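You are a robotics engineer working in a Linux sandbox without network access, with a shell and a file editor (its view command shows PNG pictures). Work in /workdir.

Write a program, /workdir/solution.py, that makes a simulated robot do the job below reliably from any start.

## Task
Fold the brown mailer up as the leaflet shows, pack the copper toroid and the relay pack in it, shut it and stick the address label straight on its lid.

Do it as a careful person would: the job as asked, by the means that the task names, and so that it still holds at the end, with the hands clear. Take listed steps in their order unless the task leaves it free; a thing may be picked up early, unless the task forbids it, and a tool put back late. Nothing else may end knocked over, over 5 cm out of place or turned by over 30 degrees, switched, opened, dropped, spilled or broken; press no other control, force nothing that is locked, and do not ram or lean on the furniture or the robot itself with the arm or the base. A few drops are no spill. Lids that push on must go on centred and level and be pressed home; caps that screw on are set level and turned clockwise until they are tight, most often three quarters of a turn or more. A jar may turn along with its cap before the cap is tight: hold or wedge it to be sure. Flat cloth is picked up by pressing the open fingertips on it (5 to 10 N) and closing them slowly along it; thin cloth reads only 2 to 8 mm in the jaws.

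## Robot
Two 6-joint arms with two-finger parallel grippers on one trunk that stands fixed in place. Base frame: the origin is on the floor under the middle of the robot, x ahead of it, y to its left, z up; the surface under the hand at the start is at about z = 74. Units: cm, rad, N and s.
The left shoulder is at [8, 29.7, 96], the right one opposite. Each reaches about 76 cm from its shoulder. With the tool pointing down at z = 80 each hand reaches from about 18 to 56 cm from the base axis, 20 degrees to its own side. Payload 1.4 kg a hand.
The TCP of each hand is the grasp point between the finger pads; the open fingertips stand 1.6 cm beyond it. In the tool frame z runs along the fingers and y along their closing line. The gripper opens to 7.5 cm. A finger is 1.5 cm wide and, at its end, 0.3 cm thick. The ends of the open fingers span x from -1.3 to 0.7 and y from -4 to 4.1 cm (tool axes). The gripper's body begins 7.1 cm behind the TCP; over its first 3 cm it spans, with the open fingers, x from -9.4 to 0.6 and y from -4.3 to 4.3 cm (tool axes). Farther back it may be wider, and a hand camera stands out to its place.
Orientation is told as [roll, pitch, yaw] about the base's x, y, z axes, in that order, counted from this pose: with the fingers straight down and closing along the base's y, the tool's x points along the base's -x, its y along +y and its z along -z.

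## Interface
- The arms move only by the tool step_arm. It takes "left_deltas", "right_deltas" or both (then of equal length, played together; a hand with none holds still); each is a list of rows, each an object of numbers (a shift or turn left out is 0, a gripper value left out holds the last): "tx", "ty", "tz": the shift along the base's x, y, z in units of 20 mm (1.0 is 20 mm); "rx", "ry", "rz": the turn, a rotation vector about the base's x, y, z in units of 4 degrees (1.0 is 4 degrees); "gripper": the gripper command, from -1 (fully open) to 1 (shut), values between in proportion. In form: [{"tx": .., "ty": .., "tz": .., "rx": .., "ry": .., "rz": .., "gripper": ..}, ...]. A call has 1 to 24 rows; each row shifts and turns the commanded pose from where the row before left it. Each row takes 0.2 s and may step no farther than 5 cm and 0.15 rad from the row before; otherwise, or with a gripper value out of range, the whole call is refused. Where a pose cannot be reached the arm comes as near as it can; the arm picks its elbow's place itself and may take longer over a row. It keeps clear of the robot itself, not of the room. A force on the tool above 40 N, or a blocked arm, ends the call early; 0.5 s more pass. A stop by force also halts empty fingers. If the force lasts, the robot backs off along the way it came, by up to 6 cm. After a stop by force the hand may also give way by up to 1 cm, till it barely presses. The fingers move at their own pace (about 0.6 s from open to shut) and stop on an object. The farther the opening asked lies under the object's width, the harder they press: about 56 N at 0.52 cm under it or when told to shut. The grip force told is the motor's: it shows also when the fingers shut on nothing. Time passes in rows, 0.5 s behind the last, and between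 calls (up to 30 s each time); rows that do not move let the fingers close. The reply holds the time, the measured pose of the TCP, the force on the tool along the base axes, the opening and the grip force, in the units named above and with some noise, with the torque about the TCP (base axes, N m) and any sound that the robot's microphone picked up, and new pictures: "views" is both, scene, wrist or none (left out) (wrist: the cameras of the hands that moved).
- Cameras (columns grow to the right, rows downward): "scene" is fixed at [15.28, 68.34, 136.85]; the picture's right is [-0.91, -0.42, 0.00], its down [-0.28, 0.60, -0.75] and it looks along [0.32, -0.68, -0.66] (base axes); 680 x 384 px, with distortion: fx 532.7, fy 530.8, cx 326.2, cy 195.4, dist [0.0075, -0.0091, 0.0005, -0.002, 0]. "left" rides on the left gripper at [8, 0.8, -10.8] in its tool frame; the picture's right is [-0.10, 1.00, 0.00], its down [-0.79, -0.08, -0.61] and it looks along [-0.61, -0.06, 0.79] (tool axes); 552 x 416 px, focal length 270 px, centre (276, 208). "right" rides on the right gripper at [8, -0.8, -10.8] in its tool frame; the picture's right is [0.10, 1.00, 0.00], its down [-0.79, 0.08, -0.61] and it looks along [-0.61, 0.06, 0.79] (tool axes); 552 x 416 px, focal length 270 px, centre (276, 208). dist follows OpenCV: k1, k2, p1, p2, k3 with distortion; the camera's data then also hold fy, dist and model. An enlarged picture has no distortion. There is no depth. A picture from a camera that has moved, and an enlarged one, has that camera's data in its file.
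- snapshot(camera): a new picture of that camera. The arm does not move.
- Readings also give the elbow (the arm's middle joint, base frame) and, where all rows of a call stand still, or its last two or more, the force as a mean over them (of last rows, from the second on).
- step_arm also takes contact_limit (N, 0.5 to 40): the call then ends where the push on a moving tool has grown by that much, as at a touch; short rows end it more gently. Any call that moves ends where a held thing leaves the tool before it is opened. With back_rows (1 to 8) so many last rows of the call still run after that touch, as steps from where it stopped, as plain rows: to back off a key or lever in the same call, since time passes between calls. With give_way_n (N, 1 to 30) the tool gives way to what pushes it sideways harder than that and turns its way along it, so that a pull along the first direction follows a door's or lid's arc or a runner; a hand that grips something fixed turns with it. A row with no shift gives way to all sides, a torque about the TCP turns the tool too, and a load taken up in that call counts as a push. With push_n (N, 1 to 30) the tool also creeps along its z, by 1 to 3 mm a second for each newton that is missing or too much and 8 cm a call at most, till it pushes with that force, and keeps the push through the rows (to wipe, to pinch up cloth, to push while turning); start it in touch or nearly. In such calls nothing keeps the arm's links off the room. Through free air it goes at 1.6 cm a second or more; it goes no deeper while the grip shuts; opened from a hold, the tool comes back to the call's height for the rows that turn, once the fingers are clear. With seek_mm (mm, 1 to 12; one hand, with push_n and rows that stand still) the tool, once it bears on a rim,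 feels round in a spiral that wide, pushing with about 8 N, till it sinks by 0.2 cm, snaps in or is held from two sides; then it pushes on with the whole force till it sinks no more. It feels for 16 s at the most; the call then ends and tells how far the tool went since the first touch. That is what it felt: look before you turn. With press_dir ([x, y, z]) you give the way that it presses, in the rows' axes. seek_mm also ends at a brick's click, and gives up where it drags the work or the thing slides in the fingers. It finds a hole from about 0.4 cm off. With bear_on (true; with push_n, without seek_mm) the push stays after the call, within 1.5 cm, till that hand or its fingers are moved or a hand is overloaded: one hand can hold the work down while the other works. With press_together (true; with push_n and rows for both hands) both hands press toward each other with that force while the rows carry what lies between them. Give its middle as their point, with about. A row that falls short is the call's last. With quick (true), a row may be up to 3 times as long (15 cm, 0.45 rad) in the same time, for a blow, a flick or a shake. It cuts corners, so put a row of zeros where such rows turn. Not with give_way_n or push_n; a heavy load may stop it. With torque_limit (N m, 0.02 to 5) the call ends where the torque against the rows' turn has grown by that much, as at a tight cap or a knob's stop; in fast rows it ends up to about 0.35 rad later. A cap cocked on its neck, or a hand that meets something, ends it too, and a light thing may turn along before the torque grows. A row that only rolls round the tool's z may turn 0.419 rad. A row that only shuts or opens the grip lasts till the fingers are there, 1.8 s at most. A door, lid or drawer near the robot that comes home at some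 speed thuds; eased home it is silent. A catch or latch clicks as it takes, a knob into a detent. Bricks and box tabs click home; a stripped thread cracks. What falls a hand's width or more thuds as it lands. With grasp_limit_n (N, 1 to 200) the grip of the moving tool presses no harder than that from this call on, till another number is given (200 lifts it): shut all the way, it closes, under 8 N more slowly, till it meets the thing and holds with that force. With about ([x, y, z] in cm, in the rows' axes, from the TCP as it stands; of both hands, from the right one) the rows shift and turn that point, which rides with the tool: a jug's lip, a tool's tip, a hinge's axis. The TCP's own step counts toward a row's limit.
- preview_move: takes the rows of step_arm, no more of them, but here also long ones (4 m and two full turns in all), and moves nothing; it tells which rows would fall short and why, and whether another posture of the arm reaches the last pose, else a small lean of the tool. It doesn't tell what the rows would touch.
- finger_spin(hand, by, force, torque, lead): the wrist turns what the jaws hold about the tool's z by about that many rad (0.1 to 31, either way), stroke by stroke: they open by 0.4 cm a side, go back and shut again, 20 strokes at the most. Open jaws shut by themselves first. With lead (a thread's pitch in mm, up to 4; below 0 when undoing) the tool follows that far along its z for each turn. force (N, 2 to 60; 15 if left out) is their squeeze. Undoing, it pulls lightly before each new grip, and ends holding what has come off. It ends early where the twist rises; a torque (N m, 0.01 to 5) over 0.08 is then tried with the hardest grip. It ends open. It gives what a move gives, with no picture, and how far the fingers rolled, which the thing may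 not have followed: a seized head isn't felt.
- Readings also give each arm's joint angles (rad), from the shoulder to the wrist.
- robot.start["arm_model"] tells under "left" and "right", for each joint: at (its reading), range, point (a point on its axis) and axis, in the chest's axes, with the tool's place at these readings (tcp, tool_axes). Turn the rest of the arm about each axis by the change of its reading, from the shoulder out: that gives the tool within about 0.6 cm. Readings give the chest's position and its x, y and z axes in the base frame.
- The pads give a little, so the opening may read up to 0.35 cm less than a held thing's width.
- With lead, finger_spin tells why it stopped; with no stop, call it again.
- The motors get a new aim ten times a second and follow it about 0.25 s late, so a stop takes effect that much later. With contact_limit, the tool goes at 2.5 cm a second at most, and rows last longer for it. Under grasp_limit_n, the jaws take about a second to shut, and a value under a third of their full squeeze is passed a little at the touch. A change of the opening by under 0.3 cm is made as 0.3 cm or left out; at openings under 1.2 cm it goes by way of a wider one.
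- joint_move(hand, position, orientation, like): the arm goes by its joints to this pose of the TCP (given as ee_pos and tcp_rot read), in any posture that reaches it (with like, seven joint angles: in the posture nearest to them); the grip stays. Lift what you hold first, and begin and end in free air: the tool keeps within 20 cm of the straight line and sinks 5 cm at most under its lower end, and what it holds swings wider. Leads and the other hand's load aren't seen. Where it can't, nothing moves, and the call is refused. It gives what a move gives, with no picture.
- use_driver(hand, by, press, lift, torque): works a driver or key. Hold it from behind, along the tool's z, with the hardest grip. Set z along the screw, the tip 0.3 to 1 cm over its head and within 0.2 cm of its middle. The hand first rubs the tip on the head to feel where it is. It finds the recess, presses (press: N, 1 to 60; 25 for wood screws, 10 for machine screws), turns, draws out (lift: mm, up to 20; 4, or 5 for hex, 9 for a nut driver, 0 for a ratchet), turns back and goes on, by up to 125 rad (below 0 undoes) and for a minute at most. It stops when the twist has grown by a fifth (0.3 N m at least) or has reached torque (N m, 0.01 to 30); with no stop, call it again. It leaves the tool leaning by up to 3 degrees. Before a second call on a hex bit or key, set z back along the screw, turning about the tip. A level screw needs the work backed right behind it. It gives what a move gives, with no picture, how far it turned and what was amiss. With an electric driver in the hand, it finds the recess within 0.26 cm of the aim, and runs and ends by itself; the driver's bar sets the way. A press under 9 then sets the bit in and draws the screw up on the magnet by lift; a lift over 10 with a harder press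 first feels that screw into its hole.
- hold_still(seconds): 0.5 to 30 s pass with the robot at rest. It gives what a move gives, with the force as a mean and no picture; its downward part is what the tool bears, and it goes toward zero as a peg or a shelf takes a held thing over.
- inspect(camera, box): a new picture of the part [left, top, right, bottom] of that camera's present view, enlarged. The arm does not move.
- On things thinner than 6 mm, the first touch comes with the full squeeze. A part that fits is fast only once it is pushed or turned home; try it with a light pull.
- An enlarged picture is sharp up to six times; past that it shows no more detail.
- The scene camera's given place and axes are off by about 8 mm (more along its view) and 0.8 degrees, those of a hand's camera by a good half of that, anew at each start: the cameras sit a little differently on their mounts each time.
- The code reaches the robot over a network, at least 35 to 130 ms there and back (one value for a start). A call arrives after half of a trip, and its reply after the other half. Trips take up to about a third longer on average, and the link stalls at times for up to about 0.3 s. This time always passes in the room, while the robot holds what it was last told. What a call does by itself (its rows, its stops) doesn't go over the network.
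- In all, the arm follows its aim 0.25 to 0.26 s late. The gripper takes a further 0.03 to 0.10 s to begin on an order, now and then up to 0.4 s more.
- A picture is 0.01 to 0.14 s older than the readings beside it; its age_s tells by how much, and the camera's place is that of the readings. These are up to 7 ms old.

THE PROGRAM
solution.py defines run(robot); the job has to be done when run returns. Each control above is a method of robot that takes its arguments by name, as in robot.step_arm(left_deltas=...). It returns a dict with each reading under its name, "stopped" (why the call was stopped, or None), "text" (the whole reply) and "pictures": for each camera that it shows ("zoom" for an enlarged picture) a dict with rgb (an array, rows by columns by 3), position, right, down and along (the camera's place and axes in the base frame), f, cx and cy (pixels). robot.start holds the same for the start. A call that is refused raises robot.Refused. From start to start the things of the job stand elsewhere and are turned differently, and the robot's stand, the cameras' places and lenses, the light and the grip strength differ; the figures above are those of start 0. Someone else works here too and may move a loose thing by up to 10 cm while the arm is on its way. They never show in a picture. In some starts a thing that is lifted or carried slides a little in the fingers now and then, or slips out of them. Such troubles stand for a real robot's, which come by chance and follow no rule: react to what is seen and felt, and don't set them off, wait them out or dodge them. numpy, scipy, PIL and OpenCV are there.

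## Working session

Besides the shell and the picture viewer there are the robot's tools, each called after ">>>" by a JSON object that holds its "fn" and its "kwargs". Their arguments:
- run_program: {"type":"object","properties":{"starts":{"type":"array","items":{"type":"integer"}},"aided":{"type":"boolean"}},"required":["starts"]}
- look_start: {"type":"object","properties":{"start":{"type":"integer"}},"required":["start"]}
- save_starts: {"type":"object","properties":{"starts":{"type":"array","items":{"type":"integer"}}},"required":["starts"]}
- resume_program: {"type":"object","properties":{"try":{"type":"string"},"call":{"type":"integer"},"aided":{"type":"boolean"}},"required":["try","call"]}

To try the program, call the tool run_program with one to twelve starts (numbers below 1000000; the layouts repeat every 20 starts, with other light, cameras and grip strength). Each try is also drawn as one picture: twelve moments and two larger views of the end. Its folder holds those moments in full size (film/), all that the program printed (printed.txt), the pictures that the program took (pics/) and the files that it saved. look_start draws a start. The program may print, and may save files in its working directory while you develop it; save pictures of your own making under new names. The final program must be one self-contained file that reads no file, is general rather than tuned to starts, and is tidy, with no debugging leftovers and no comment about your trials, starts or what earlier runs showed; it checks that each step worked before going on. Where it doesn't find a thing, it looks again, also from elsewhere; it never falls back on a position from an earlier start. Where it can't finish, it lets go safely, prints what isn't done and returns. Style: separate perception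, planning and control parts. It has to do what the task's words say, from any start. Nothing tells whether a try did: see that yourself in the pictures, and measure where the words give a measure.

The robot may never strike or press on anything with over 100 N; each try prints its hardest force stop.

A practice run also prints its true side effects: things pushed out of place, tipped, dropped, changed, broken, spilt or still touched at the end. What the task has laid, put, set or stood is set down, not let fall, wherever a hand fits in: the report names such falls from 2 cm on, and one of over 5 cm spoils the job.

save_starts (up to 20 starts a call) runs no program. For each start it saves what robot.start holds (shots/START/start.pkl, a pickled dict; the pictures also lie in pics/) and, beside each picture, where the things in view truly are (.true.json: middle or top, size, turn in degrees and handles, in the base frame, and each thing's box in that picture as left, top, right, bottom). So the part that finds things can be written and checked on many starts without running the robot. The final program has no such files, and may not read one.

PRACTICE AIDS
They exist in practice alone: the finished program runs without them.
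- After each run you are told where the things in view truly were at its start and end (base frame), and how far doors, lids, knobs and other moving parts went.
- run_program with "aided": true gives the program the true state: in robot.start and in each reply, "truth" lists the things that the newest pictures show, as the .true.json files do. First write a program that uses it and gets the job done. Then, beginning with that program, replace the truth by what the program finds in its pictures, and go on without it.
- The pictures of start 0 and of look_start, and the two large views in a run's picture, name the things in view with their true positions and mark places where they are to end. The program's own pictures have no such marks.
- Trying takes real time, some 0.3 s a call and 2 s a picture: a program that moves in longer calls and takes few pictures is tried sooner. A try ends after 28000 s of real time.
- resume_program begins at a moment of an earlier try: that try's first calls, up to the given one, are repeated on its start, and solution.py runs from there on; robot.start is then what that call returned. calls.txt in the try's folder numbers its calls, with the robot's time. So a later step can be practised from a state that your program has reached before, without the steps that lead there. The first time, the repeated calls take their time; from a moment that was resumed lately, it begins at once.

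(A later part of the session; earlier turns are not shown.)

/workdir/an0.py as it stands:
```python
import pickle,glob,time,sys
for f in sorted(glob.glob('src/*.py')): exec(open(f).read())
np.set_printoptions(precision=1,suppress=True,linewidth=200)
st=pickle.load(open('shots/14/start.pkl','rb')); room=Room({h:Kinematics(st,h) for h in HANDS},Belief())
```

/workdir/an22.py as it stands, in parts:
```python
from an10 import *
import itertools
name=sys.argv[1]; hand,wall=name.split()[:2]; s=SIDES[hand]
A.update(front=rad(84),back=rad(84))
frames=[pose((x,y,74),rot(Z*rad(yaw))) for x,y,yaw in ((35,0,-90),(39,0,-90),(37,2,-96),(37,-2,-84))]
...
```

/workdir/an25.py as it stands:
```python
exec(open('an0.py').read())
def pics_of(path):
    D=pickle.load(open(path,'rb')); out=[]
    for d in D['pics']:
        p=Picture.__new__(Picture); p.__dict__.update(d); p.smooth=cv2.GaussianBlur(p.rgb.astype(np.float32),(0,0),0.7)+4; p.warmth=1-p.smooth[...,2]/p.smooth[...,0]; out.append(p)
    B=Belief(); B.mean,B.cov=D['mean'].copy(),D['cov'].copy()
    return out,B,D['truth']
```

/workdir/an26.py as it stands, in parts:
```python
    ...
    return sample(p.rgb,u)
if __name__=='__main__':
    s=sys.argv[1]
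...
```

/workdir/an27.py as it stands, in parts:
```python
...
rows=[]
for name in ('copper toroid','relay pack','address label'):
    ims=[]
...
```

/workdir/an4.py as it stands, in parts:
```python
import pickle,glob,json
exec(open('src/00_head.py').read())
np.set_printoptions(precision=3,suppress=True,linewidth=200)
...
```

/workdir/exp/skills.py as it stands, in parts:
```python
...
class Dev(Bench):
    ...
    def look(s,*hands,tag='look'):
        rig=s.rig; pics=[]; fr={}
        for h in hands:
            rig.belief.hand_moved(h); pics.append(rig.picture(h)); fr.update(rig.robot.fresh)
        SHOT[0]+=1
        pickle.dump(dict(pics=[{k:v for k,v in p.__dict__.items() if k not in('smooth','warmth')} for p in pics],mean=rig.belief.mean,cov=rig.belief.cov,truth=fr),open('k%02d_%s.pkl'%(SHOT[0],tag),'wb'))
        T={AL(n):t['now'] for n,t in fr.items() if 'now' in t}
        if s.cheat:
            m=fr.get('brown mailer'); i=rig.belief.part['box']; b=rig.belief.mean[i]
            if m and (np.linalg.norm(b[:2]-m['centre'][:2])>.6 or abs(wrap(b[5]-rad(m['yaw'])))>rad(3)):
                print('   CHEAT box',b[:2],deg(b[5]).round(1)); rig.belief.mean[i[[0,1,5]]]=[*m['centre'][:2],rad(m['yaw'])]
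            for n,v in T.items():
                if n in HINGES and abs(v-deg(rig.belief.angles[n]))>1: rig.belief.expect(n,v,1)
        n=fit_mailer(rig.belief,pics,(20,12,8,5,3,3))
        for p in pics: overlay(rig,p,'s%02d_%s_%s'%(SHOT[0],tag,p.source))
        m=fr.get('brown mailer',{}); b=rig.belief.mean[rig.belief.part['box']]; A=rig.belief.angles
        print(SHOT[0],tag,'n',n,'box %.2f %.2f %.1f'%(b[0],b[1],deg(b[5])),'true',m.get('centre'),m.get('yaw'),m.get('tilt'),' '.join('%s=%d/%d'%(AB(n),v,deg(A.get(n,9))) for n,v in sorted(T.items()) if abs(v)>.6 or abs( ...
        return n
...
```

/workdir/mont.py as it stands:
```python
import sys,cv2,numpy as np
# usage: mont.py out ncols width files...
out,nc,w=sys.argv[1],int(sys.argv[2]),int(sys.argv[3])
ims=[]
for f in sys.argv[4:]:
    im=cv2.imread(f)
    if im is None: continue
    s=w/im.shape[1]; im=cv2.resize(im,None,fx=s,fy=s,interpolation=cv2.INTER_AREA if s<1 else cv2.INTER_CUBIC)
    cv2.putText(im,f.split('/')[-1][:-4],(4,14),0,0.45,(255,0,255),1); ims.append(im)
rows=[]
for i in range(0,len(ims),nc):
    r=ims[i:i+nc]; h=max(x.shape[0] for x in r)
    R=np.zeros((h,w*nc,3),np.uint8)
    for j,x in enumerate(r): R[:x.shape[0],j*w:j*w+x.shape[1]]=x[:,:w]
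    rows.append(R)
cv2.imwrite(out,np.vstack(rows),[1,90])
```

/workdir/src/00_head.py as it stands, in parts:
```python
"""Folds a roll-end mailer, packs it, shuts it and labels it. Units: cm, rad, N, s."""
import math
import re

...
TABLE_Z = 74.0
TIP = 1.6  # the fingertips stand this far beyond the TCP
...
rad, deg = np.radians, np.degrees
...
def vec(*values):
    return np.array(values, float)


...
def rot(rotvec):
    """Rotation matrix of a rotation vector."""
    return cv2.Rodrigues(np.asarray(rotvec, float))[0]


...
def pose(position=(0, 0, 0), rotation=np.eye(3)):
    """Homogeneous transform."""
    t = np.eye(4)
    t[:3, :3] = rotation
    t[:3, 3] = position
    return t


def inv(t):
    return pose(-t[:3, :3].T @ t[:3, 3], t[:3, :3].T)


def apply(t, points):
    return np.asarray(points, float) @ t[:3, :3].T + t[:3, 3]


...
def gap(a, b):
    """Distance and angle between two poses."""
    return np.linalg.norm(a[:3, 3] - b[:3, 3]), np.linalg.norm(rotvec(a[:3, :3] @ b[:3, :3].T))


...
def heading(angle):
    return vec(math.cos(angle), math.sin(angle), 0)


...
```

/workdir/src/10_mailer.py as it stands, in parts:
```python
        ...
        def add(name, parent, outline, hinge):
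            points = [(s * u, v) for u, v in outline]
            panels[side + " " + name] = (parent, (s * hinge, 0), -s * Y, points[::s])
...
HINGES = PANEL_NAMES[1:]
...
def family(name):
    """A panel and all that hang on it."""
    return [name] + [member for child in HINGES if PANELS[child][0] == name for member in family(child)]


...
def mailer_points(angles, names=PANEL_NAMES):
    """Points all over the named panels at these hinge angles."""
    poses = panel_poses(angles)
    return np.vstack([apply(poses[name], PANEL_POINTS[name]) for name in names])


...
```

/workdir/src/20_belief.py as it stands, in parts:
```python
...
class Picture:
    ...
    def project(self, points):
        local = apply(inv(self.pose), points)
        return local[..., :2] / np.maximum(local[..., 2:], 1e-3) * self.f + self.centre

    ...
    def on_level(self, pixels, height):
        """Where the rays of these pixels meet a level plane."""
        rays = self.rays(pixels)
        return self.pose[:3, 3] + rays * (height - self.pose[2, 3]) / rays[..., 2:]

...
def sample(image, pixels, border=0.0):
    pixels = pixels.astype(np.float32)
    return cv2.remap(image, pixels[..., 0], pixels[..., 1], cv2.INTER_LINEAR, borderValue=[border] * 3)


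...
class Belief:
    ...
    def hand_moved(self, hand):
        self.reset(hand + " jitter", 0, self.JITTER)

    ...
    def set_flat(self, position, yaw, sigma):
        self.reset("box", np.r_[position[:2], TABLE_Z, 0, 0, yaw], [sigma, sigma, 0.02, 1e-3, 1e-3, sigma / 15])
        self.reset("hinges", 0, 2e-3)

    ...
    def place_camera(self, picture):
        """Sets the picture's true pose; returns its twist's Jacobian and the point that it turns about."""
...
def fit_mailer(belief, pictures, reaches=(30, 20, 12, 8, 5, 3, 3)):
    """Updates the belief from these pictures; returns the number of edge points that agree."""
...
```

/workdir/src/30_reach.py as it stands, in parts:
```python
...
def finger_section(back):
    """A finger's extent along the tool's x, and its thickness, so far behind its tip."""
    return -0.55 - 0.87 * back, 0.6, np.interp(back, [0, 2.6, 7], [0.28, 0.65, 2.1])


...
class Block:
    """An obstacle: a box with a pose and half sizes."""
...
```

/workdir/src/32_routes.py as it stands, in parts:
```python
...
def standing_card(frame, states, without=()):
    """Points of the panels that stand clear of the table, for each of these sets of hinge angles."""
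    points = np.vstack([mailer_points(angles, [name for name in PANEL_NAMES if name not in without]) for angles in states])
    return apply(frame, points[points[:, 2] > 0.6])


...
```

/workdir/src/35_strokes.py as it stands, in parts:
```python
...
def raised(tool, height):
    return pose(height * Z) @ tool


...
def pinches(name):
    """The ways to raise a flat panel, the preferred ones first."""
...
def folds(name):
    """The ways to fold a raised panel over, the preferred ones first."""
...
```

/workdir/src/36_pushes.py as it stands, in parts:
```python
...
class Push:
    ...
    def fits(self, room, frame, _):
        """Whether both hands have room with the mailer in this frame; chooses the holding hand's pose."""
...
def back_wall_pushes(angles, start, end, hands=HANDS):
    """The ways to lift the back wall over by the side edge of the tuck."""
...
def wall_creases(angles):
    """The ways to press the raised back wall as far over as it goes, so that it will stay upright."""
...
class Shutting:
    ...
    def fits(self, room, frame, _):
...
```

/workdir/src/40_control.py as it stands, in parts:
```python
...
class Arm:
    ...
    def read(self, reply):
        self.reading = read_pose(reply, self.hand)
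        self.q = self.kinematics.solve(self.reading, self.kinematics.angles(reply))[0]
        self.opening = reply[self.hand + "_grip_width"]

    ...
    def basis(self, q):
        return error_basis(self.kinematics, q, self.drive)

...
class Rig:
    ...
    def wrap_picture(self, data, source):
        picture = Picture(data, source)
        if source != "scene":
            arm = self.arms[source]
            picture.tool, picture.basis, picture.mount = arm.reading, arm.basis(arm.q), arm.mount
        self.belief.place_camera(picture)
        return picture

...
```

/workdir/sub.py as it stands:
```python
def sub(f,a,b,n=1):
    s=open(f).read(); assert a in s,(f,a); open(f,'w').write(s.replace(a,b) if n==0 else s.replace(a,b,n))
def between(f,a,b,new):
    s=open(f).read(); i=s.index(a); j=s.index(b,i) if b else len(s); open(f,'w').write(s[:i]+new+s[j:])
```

```bash
cd /workdir && cat > src/21_survey.py <<'E'
# ---------------------------------------------------------------- perception: the table and what is on it

CELL = 0.5
TABLE_GRID = np.stack(np.meshgrid(np.arange(6, 86, CELL), np.arange(-62, 62, CELL), [TABLE_Z], indexing="ij"), -1)[:, :, 0]


def level(x, y, yaw, height=TABLE_Z):
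    return pose((x, y, height), rot(Z * yaw))


def yaw_of(frame):
    return math.atan2(frame[1, 0], frame[0, 0])


def disc(radius):
    return cv2.getStructuringElement(cv2.MORPH_ELLIPSE, (2 * int(round(radius)) + 1,) * 2)


class Colours:
    """Masks of a picture's colours, judged against the pale table."""

    def __init__(self, picture):
        rgb = picture.smooth
        bright = rgb.max(2)
        pale = (picture.warmth < 0.3) & (bright > 0.6 * np.percentile(bright, 95))
        ground = np.median(rgb[pale], 0) if pale.mean() > 0.02 else np.percentile(bright, 95) * vec(1, 0.95, 0.87)
        red, green, blue = np.moveaxis(rgb / ground, -1, 0)
        self.light = green
        self.dark = np.maximum(red, blue) < 0.42
        self.pale = (np.abs(np.log(blue / red)) < 0.2) & (green > 0.55)
        self.card = (blue < 0.75 * red) & (red < 1.4 * green) & (red > green) & (red > 0.45)
        self.copper = (red > 1.55 * green) & (blue < 0.8 * green + 0.04) & (red > 0.25)
        self.purple = (red > 1.12 * green + 0.03) & (blue > 1.1 * green + 0.03)


def from_above(picture, image, height=0.0):
    """An image of the picture's size, laid out on the table's grid at a height above it; 0 where out of view."""
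    points = TABLE_GRID + height * Z
    return sample(image.astype(np.float32), picture.project(points)) * (apply(inv(picture.pose), points)[..., 2] > 1)


def best_match(evidence, inside, around):
    """The level pose that puts one set of points on high evidence and another on low, and the difference (up to 2)."""
    half = int(np.linalg.norm(around[:, :2], axis=1).max() / CELL) + 2
    best = (-np.inf, None)
    for yaw in rad(np.arange(0, 360, 4)):
        kernel = np.zeros((2 * half + 1,) * 2, np.float32)
        for points, weight in ((inside, 1), (around, -1)):
            cells = np.rint(points[:, :2] @ rot(Z * yaw)[:2, :2].T / CELL).astype(int) + half
            np.add.at(kernel, tuple(cells.T), weight / len(points))
        scores = cv2.filter2D(evidence.astype(np.float32), -1, kernel, borderType=cv2.BORDER_CONSTANT)
        if scores.max() > best[0]:
            best = (scores.max(), level(*TABLE_GRID[np.unravel_index(scores.argmax(), scores.shape)][:2], yaw))
    return best[1], best[0]


BLANK = mailer_points({})


def beside(points, near, far):
    """Points of a grid whose distance from the given ones lies in a range."""
    low, high = points.min(0) - far, points.max(0) + far
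    grid = np.stack(np.meshgrid(np.arange(low[0], high[0], CELL), np.arange(low[1], high[1], CELL), [0.0]), -1).reshape(-1, 3)
    distance = cKDTree(points[:, :2]).query(grid[:, :2])[0]
    return grid[(distance > near) & (distance < far)]


def find_blank(pictures):
    """The flat blank's rough pose, or None."""
    votes = [from_above(picture, colours.card * 1.0 - colours.pale) for picture in pictures for colours in [Colours(picture)]]
    frame, score = best_match(np.sum(votes, 0) / (np.abs(votes).sum(0) + 0.5), BLANK, beside(BLANK, 1, 4))
    return frame if score > 0.7 else None


class Item:
    """A thing to be packed: its name, its half sizes, the points of its hull and the name of its colour."""

    def __init__(self, name, half, outline, colour):
        self.name, self.half, self.colour = name, vec(*half), colour
        self.hull = np.array([(x, y, z) for x, y in outline for z in (0, 2 * half[2])])
        self.round = half[0] == half[1]

    def block(self, frame):
        return Block(frame @ pose(self.half * Z), self.half)

    def sightings(self, picture, floor=TABLE_Z):
        """For each patch of the item's colour and size: the misfit in cm, and the pose on a level floor."""
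        mask = getattr(Colours(picture), self.colour).astype(np.uint8)
        scale = picture.f / np.linalg.norm(picture.on_level(picture.centre, floor) - picture.pose[:3, 3])
        count, labels = cv2.connectedComponents(cv2.dilate(mask, disc(min(0.35 * scale, 12))))
        directions = np.array([heading(angle)[:2] for angle in rad(np.arange(0, 360, 15))]).T
        found = []
        for index in np.flatnonzero(np.bincount((labels * mask).ravel(), minlength=count)[1:] > 25) + 1:
            pixels = np.argwhere((labels == index) & (mask > 0))[:, ::-1]
            middle = picture.on_level(pixels.mean(0), floor + self.half[2])
            depth = apply(inv(picture.pose), middle)[2]
            if not 5 < depth < 130 or not 0.5 < np.ptp(pixels, axis=0).max() * depth / picture.f / (2 * self.half[0]) < 2.2:
                continue
            extent = (pixels @ directions).max(0)
            misses = lambda state: ((picture.project(apply(level(*state, floor), self.hull)) @ directions).max(0)
                                    - extent) * depth / picture.f
            fit = min((least_squares(misses, [*middle[:2], yaw], loss="soft_l1", f_scale=0.15)
                       for yaw in rad([0] if self.round else [0, 60, 120])), key=lambda fit: fit.cost)
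            found.append((np.sqrt(np.mean(fit.fun ** 2)), level(*fit.x[:2], 0 if self.round else fit.x[2], floor)))
        return [(misfit, frame) for misfit, frame in found if misfit < 0.55]

    def find(self, pictures, likely):
        """The item's pose on which most of these pictures agree, among the likely places, or None."""
        seen = [(misfit, frame) for picture in pictures for misfit, frame in self.sightings(picture) if likely(frame[:3, 3])]
        support = lambda frame: sum(1 - misfit for misfit, other in seen if gap(frame, other)[0] < 3)
        return max(seen, key=lambda pair: support(pair[1]) - 3 * pair[0])[1] if seen else None


TOROID = Item("copper toroid", (2.3, 2.3, 0.85), [2.25 * heading(a)[:2] for a in rad(np.arange(0, 360, 15))], "copper")
RELAY = Item("relay pack", (3.3, 2.1, 0.85), [(x, y) for x in (-3.3, 3.3) for y in (-2.1, 2.1)], "purple")

# The label's frame: x along its long side, y from its free edge into the feeder.
LABEL_HALF, LABEL_HEIGHT = vec(4, 2.6, 0), 7.6


def patch(x_range, y_range):
    return np.array([(x, y, 0.0) for x in np.arange(*x_range, CELL / 2) for y in np.arange(*y_range, CELL / 2)])


def feeder_block(label):
    return Block(label @ pose((0, 5.7, -3.8)), (6, 5.9, 3.75))


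def white_paper(picture, distance):
    """How bright the picture is, with fine print wiped out, for paper at this distance."""
    return cv2.morphologyEx(picture.smooth[..., 2], cv2.MORPH_CLOSE, disc(max(1, 0.3 * picture.f / distance)))


def find_label(pictures):
    """The label's rough pose on its dark feeder, or None."""
    sums = np.zeros((2, *TABLE_GRID.shape[:2]))
    for picture in pictures:
        colours = Colours(picture)
        white = cv2.morphologyEx(colours.pale.astype(np.uint8), cv2.MORPH_CLOSE, disc(2))
        clear = ~own_gripper(picture)
        sums += [from_above(picture, image * clear, LABEL_HEIGHT) for image in (white * 1.0 - (colours.dark & (white == 0)), 1)]
    top = np.vstack([patch((-5.5, 5.5), (3.2, 9)), patch((-5.7, -4.5), (0.3, 3.2)), patch((4.5, 5.7), (0.3, 3.2))])
    frame, score = best_match(sums[0] / (sums[1] + 0.3), patch((-3.6, 3.6), (-2.2, 2.2)), top)
    return raised(frame, LABEL_HEIGHT) if score > 0.9 else None


def own_gripper(picture):
    """Mask of what a hand's own fingers and body hide from its camera."""
    mask = np.zeros(picture.rgb.shape[:2], np.uint8)
    if picture.source != "scene":
        tool = picture.pose @ inv(picture.mount)
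        finger = np.array([(x, y + picture.opening / 2, TIP + 0.4 - back) for back in (0, 3, 7.5)
                           for low, high, thickness in [finger_section(back)] for x in (low - 0.3, high) for y in (-0.3, thickness + 0.4)])
        body = np.array([(x, y, -6.3) for x in (-9.8, 0.9) for y in (-5.2, 5.2)] + [(-9.8, y, -10) for y in (-5.2, 5.2)])
        for part in (finger, finger * [1, -1, 1], body):
            corners = np.clip(picture.project(apply(tool, part)), -3000, 3000).astype(np.int32)
            cv2.fillConvexPoly(mask, cv2.convexHull(corners), 1)
    return mask > 0


def fit_label(picture, frame, visible=None):
    """Shifts and turns the label's pose within its plane until its edges lie on steps from white to a darker ground;
    returns the pose and the share of its outline that does."""
    image = np.log(white_paper(picture, np.linalg.norm(frame[:3, 3] - picture.pose[:3, 3])))
    image[own_gripper(picture) if visible is None else ~visible] = np.nan
    sides = [(sign * out * LABEL_HALF + share * along * LABEL_HALF, sign * out) for out, along in ((X, Y), (Y, X))
             for sign in (-1, 1) for share in np.linspace(-0.9, 0.9, int(5 * LABEL_HALF @ along))]
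    points, outward = map(np.array, zip(*sides))

    def steps(state, apart):
        moved = frame @ level(*state, 0)
        inner, outer = (sample(image, picture.project(apply(moved, points + way * apart * outward))[None], np.nan)[0] for way in (-1, 1))
        return np.clip(np.nan_to_num(inner - outer), -0.5, 0.5)

    def score(state, apart):
        return sum(steps(state, apart * share).mean() for share in (0.35, 0.7, 1))

    state = np.zeros(3)
    for apart in (1.6, 0.8, 0.4, 0.2, 0.1):
        moves = [np.array(move) * [1, 1, 0.25] * apart / 3 for move in itertools.product((0, -1, 1), repeat=3)]
        for _ in range(8):
            move = max(moves, key=lambda move: score(state + move, apart))
            state = state + move
            if not move.any():
                break
    return frame @ level(*state, 0), np.mean(steps(state, 0.25) > 0.2)


class Table:
    """Where the table was seen to be bare, and the edges of that part."""

    def __init__(self, pictures, blank):
        bare = np.zeros(TABLE_GRID.shape[:2], bool)
        away = cKDTree(apply(blank, BLANK)).query(TABLE_GRID, distance_upper_bound=5)[0]
        for picture in pictures:
            colours = Colours(picture)
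            shade = cv2.GaussianBlur(np.log(colours.light), (0, 0), 0.8)
            busy = cv2.morphologyEx(shade, cv2.MORPH_GRADIENT, disc(2)) > 0.075
            plain = from_above(picture, colours.pale & ~busy) > 0.99
            labels = cv2.connectedComponents(cv2.morphologyEx(plain.astype(np.uint8), cv2.MORPH_OPEN, disc(3)), connectivity=4)[1]
            bare |= np.isin(labels, np.setdiff1d(labels[away < 3], 0))
        self.bare = bare
        middle = np.abs(TABLE_GRID[0, :, 1]) < 40
        nearest = np.where(bare & (away > 1), TABLE_GRID[..., 0], np.inf).min(0)[middle]
        self.edge = np.percentile(nearest[np.isfinite(nearest)], 40)
E
python3 - <<'E'
from sub import *
sub('src/00_head.py','import math\n','import itertools\nimport math\n')
sub('src/40_control.py','picture.tool, picture.basis, picture.mount = arm.reading, arm.basis(arm.q), arm.mount','picture.tool, picture.basis, picture.mount = arm.reading, arm.basis(arm.q), arm.mount\n            picture.opening = arm.opening')
E
cat > an28.py <<'E'
exec(open('an25.py').read())
def survey(path):
    pics,B,T=pics_of(path)
    for p in pics:
        if p.source!='scene': p.opening=p.arms[p.source][1]
    t=time.time(); F=find_blank(pics); m=T['brown mailer']
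    if F is None: print('NO BLANK'); return
    B.set_flat(F[:3,3],yaw_of(F),2.5); ns=[]
    for p in [q for q in pics if q.source=='scene']+[q for q in pics if q.source!='scene']:
        if p.source!='scene': B.hand_moved(p.source)
        ns.append(fit_mailer(B,[p],(40,28,18,12,8,5,3,3)))
    for p in pics: B.place_camera(p)
    e=lambda F,n,mod=360:'%s %s'%(n[:6],None if F is None else np.r_[F[:2,3]-T[n]['centre'][:2],(deg(yaw_of(F))-T[n]['yaw']+mod/2)%mod-mod/2])
    hands=[p for p in pics if p.source!='scene']
    L=find_label(hands); tb=Table(hands,B.box)
    ok=lambda p:tb.edge<p[0]<80 and abs(p[1])<50
    print(path[-18:-11],e(F,'brown mailer'),e(B.box,'brown mailer'),ns,e(TOROID.find(pics,ok),'copper toroid',1e-9),e(RELAY.find(pics,ok),'relay pack',180),e(L,'address label'),'edge',tb.edge,'%.0fs'%(time.time()-t))
    if L is not None: print('      ',[(e(f,'address label')[7:],round(q,2)) for p in hands if p.source=='right' for f,q in [fit_label(p,L)]])
    return pics,B,T,tb,L
if __name__=='__main__':
    ims=[]
    for path in sorted(glob.glob('runs/118_*/survey.pkl')):
        pics,B,T,tb,L=survey(path)
        v=np.stack([from_above(pics[-1],pics[-1].rgb[...,k]) for k in range(3)],-1); v[...,1]=np.where(tb.bare,255,v[...,1]*.7)
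        ims.append(cv2.resize(v[::-1,::-1,::-1].astype('u1'),None,fx=1.5,fy=1.5))
    ims+=[ims[0]*0]*(-len(ims)%4)
    cv2.imwrite('v/a.jpg',np.vstack([np.hstack(ims[i:i+4]) for i in range(0,len(ims),4)]))
E
python3 an28.py
```

```text
start20 brown  [1.2 0.4 5. ] brown  [-0.3  0.   0.3] [233, 355, 260, 321, 275, 140, 116, 95] copper [-0.1  0.  -0. ] relay  [0.1 0.  0.7] addres [-21.   41.6 150. ] edge 17.5 4s
       [('[-21.   41.6 150. ]', np.float64(0.0)), ('[-21.   41.6 150. ]', np.float64(0.0)), ('[-21.   41.6 150. ]', np.float64(0.0))]
start21 brown  [ 1.  -1.2  0. ] brown  [0.2 0.6 0.7] [249, 273, 289, 234, 99, 193, 63, 86] copper [ 0.1  0.4 -0. ] relay  [0.3 0.4 1.3] addres [ 0.6  1.1 -3. ] edge 20.1 4s
       [('[0.3 0.6 0.8]', np.float64(1.0)), ('[0.3 0.7 1.3]', np.float64(1.0)), ('[ 0.6  1.1 -3. ]', np.float64(0.0))]
start22 brown  [-0.6 -2.  -1. ] brown  [ 0.8  0.  -0.2] [338, 350, 280, 258, 252, 160, 134, 108] copper [ 0.9 -0.4 -0. ] relay  [ 1.  -0.3 -5.3] addres [ 0.7 -0.2  1. ] edge 17.5 4s
       [('[ 0.6 -0.2 -0.4]', np.float64(0.86)), ('[ 0.6 -0.  -0.4]', np.float64(1.0)), ('[ 0.7 -0.2  1. ]', np.float64(0.0))]
start24 brown  [ 0.  -0.2  1. ] brown  [0.4 0.2 0.2] [146, 194, 248, 313, 186, 152, 103, 77] copper [ 0.5  0.2 -0. ] relay  [ 0.8  0.4 -0.1] addres [0.6 0.6 3. ] edge 17.5 4s
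       [('[ 0.1  0.2 -1.3]', np.float64(0.89)), ('[ 0.3  0.5 -2.7]', np.float64(0.35)), ('[ 0.5  0.3 -0.3]', np.float64(1.0))]
start27 brown  [-0.9 -1.6 -1. ] brown  [ 0.3 -0.1 -0.2] [106, 126, 281, 302, 120, 275, 92, 113] copper [ 0.4 -0.  -0. ] relay  [ 0.8 -0.1 -2. ] addres [ 0.1 -0.1  1. ] edge 17.5 4s
       [('[ 0.2 -0.   0. ]', np.float64(1.0)), ('[ 0.2 -0.   2.4]', np.float64(0.47)), ('[ 0.5 -0.1  2. ]', np.float64(0.18))]
start29 brown  [0.7 0.8 1. ] brown  [ 0.3 -0.1  0.5] [180, 265, 319, 270, 155, 199, 78, 89] copper [ 0.4  0.  -0. ] relay  [0.4 0.3 1.6] addres [0.6 0.  3. ] edge 17.0 4s
       [('[0.5 0.1 0.1]', np.float64(1.0)), ('[-0.   0.3  5.4]', np.float64(0.12)), ('[0.4 0.1 0.6]', np.float64(0.68))]
start38 brown  [ 0.2 -1.2  2. ] brown  [-0.1  0.1  0.5] [358, 327, 183, 212, 275, 195, 200, 201] copper [ 0.2  0.  -0. ] relay  [ 0.2 -0.1  1.2] addres [0.2 0.8 3. ] edge 30.0 5s
       [('[-0.2  0.1  1.1]', np.float64(1.0)), ('[0.2 0.8 3. ]', np.float64(0.0)), ('[-0.2  0.2  1.6]', np.float64(1.0))]
```

View /workdir/v/a.jpg

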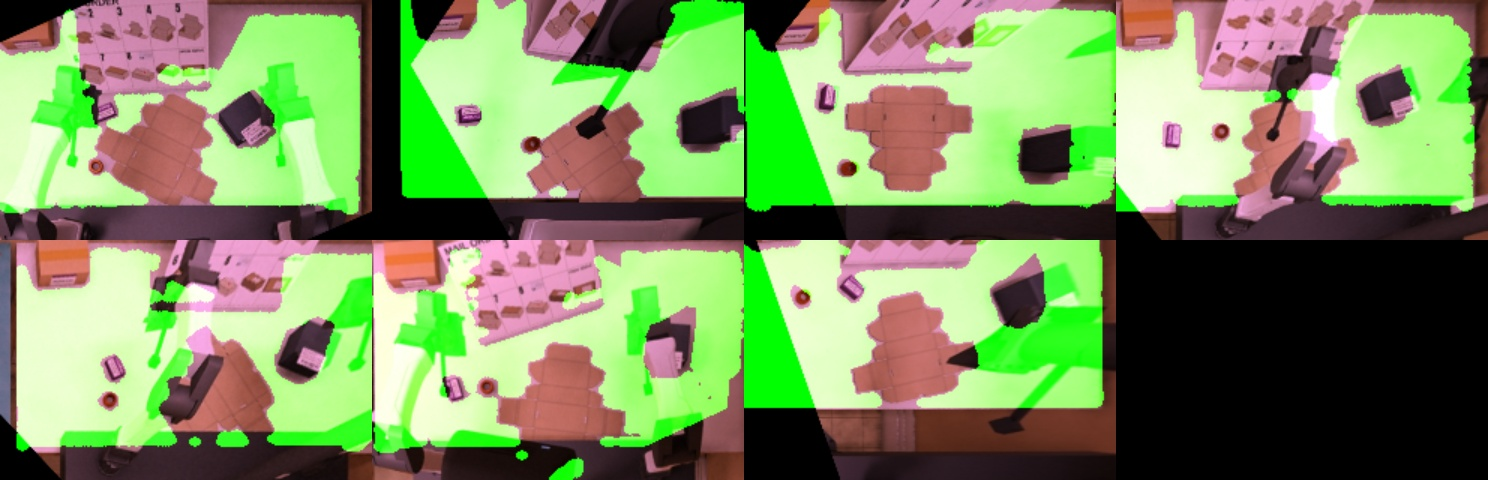

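```bash
cd /workdir && python3 - <<'E'
from sub import *
sub('src/21_survey.py','def find_label(pictures):','def find_label(pictures, edge):')
sub('src/21_survey.py','"""The label\'s rough pose on its dark feeder, or None."""','"""The label\'s rough pose on its dark feeder beyond the table\'s near edge, or None."""')
sub('src/21_survey.py','    frame, score = best_match(sums[0] / (sums[1] + 0.3), patch((-3.6, 3.6), (-2.2, 2.2)), top)','    evidence = sums[0] / (sums[1] + 0.3) * (TABLE_GRID[..., 0] > edge + 3)\n    frame, score = best_match(evidence, patch((-3.6, 3.6), (-2.2, 2.2)), top)')
s=open('src/21_survey.py').read()
s=s[:s.index('class Table:')]+'''class Table:
    """The table's near edge, and as an obstacle whatever stands on its far half: all that was not seen to be bare."""

    FAR_HALF, STEEPNESS = 48, rad(68)

    def __init__(self, pictures, blank):
        self.bare = np.zeros(TABLE_GRID.shape[:2], bool)
        away = cKDTree(apply(blank, BLANK)).query(TABLE_GRID, distance_upper_bound=5)[0]
        for picture in pictures:
            colours = Colours(picture)
            shade = cv2.GaussianBlur(np.log(colours.light), (0, 0), 0.8)
            busy = cv2.morphologyEx(shade, cv2.MORPH_GRADIENT, disc(2)) > 0.075
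            plain = cv2.morphologyEx(np.uint8(from_above(picture, colours.pale & ~busy) > 0.99), cv2.MORPH_OPEN, disc(3))
            labels = cv2.connectedComponents(plain, connectivity=4)[1]
            self.bare |= np.isin(labels, np.setdiff1d(labels[away < 3], 0))
        nearest = np.where(self.bare & (away > 1), TABLE_GRID[..., 0], np.inf).min(0)[np.abs(TABLE_GRID[0, :, 1]) < 40]
        self.edge = np.percentile(nearest[np.isfinite(nearest)], 40)
        self.clear((away < 2) | (TABLE_GRID[..., 0] < self.FAR_HALF) | (np.abs(TABLE_GRID[..., 1]) > 50))

    def clear(self, cells):
        """Counts these cells as bare."""
        self.bare |= cells
        labels = cv2.connectedComponents(np.uint8(self.bare), connectivity=4)[1]
        taken = cv2.morphologyEx(np.uint8(labels != labels[0, 0]), cv2.MORPH_OPEN, disc(3))
        outside, inside = (cv2.distanceTransform(mask, cv2.DIST_L2, 5) for mask in (1 - taken, taken))
        self.away = np.minimum(outside - inside, 200) * CELL

    def distance(self, points):
        cells = np.clip(np.rint((points[..., :2] - TABLE_GRID[0, 0, :2]) / CELL).astype(int), 0, np.array(self.away.shape) - 1)
        return (self.away[cells[..., 0], cells[..., 1]] * math.sin(self.STEEPNESS)
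                + (points[..., 2] - TABLE_Z) * math.cos(self.STEEPNESS))
'''
open('src/21_survey.py','w').write(s)
sub('an28.py','L=find_label(hands); tb=Table(hands,B.box)','tb=Table(hands,B.box); L=find_label(hands,tb.edge)')
E
cat > an29.py <<'E'
exec(open('an0.py').read())
A0={n:0. for n in HINGES}; A1={**A0,'front':rad(80)}
def ok(ways,F,A,name):
    card=standing_card(F,[A],family(name))
    return next((i for i,w in enumerate(ways) if w.fits(room,F,card)),None)
t=time.time()
for yaw in (-65,-78,-90,-102,-115):
    print('yaw',yaw)
    for x in (27,29,31,33,36,39,42,45):
        row=[]
        for y in (-12,-4,4,12):
            F=level(x,y,rad(yaw))
            a=ok(pinches('front'),F,A0,'front'); b=ok(folds('front'),F,A0,'front'); c=ok(pinches('back'),F,A1,'back'); d=ok(back_wall_pushes(A1,7,85),F,A1,'back')
            e=ok(wall_creases({**A1,'back':rad(70)}),F,A1,'back')
            row.append(''.join('.' if v is None else '%x'%v for v in (a,b))+' '+''.join('.' if v is None else '%x'%v for v in (c,d,e)))
        print('  x',x,' | '.join(row))
print(time.time()-t)
E
python3 an29.py; python3 an28.py | grep -v '^  ' | sed 's/.*addres/addres/'
```

```text
yaw -65
  x 27 .. 10. | .. 10. | .. 10. | .. 10.
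  x 29 .9 10. | .9 10. | .9 10. | .9 30.
  x 31 .3 00. | .3 00. | .3 00. | .3 00.
  x 33 21 00. | 01 00. | 01 00. | 01 00.
  x 36 10 000 | 00 000 | 00 000 | 00 000
  x 39 10 000 | 00 000 | 00 000 | 00 000
  x 42 10 100 | 20 000 | 00 000 | 00 000
  x 45 71 100 | 40 000 | 20 0.0 | 00 0.0
yaw -78
  x 27 .. 00. | .. 00. | .. 00. | .. 00.
  x 29 .. 00. | .. 00. | .. 00. | .. 00.
  x 31 .7 001 | 07 001 | 07 001 | .7 00.
  x 33 11 00. | 01 00. | 01 00. | 01 00.
  x 36 10 000 | 00 000 | 00 000 | 00 000
  x 39 10 100 | 10 000 | 00 000 | 00 000
  x 42 10 102 | 40 000 | 00 000 | 00 000
  x 45 71 12. | 90 22. | 20 02. | 00 02.
yaw -90
  x 27 .. 00. | .. 01. | .. 00. | .. 00.
  x 29 .. 00. | .. 00. | .. 00. | .. 00.
  x 31 .. 00. | 0. 00. | 1. 00. | .. 00.
  x 33 10 000 | 00 000 | 00 000 | 00 000
  x 36 10 111 | 10 000 | 00 000 | 00 000
  x 39 10 12. | 10 02. | 00 02. | 00 02.
  x 42 10 1.. | 30 1.. | 20 0.. | 00 0..
  x 45 31 1.. | 50 1.. | 40 0.. | 20 0..
yaw -102
  x 27 .. 01. | .. 01. | .. 01. | .. 01.
  x 29 .. 00. | .. 01. | .. 00. | .. 00.
  x 31 .6 01. | 16 000 | 16 000 | .6 000
  x 33 10 11. | 00 01. | 00 01. | 00 01.
  x 36 10 111 | 10 011 | 00 011 | 00 011
  x 39 10 111 | 10 111 | 00 011 | 00 011
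  x 42 11 111 | 10 111 | 40 011 | 00 013
  x 45 11 13. | 30 13. | 80 33. | 60 03.
yaw -115
  x 27 .. 01. | .. 01. | .. 01. | .. 01.
  x 29 .8 21. | .8 01. | .8 01. | .8 01.
  x 31 .2 11. | .2 01. | .2 01. | .2 01.
  x 33 10 11. | 10 01. | 10 01. | 30 01.
  x 36 10 111 | 10 011 | 00 011 | 00 011
  x 39 10 111 | 10 111 | 00 011 | 00 011
  x 42 11 111 | 10 111 | 30 011 | 00 011
  x 45 11 1.1 | 30 1.1 | 50 111 | 60 011
74.93098664283752
addres [ 0.   0.1 -2. ] edge 17.5 7s
addres [ 0.6  1.1 -3. ] edge 20.1 5s
addres [ 0.7 -0.2  1. ] edge 17.5 6s
addres [0.6 0.6 3. ] edge 17.5 8s
addres [ 0.1 -0.1  1. ] edge 17.5 8s
addres [0.6 0.  3. ] edge 17.0 5s
addres [0.2 0.8 3. ] edge 30.0 6s
```

```bash
cd /workdir && ls runs/095_start14/*.pkl | xargs -n1 basename | tr '\n' ' '; ls runs/095_start14/s*.png | xargs -n1 basename | tr '\n' ' '; echo; ls runs/096_start14/s*.png | xargs -n1 basename | tr '\n' ' '; cat exp/e56.py | cut -c1-220
```

```text
ears.pkl k01_look.pkl k02_look.pkl k05_look.pkl k06_look.pkl k09_look.pkl k10_look.pkl k14_look.pkl k15_look.pkl k19_look.pkl k20_look.pkl k22_look.pkl k24_look.pkl k25_look.pkl k27_look.pkl k29_look.pkl k30_look.pkl right_rolled.pkl upright.pkl s01_look_left.png s02_look_right.png s03_pushed.png s04_right_back_ear.png s05_look_right.png s06_look_left.png s07_pushed.png s08_left_back_ear.png s09_look_right.png s10_look_left.png s11_gripped.png s12_pushed.png s13_left_front_ear.png s14_look_left.png s15_look_right.png s16_gripped.png s17_pushed.png s18_right_front_ear.png s19_look_left.png s20_look_right.png s21_pushed.png s22_look_left.png s22_look_right.png s23_upright.png s24_look_left.png s25_look_right.png s26_under.png s27_look_left.png s27_look_right.png s28_right.png s29_look_right.png s30_look_left.png s31_under.png 
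s01_look_right.png s02_look_left.png s03_under.png s04_look_left.png s04_look_right.png s05_left.png s06_look_left.png s07_look_right.png s08_gripped.png s09_pushed.png s10_look_left.png s10_look_right.png s11_right.png s12_look_right.png s13_look_left.png s14_gripped.png s15_pushed.png s16_look_left.png s16_look_right.png s17_left.png def run(robot):
    rig=make_rig(robot,'090_start14/back'); b=Dev(rig); A=lambda:rig.belief.angles
    b.let_go('left')
    for side in ('right','left'):
        b.push(b.choose(back_ear_pushes(side,A()),side+' back ear'),2); b.truth(side+'_back_ear')
    for side in ('left','right'):
        b.swing(b.choose(front_ear_swings(side,A()),side+' front ear'),2); b.truth(side+'_front_ear')
    b.release(*HANDS); checkpoint(rig,'ears')
    plan=b.choose(back_wall_pushes(A(),deg(A()['back']),97),'back'); plan.returns[0].angles['back']=84
    b.push(plan,10); b.release(*HANDS); b.look(*HANDS); b.truth('upright'); checkpoint(rig,'upright')
    for side in ('right','left'):
        b.roll(side); b.look(*HANDS); b.truth(side); checkpoint(rig,side+'_rolled')
    for side in ('right','left'):
        b.swing(b.choose(wing_swings(side,A()),side+' wing'),25); b.look(*HANDS); b.truth(side); checkpoint(rig,side+'_wing')
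```

```bash
cd /workdir && R=runs/095_start14; python3 mont.py v/a.jpg 3 480 $R/s05_look_right.png $R/s14_look_left.png $R/s19_look_left.png $R/s22_look_left.png $R/s22_look_right.png $R/s23_upright.png runs/096_start14/s16_look_left.png runs/096_start14/s16_look_right.png runs/096_start14/s17_left.png
```

```text
(no output)
```

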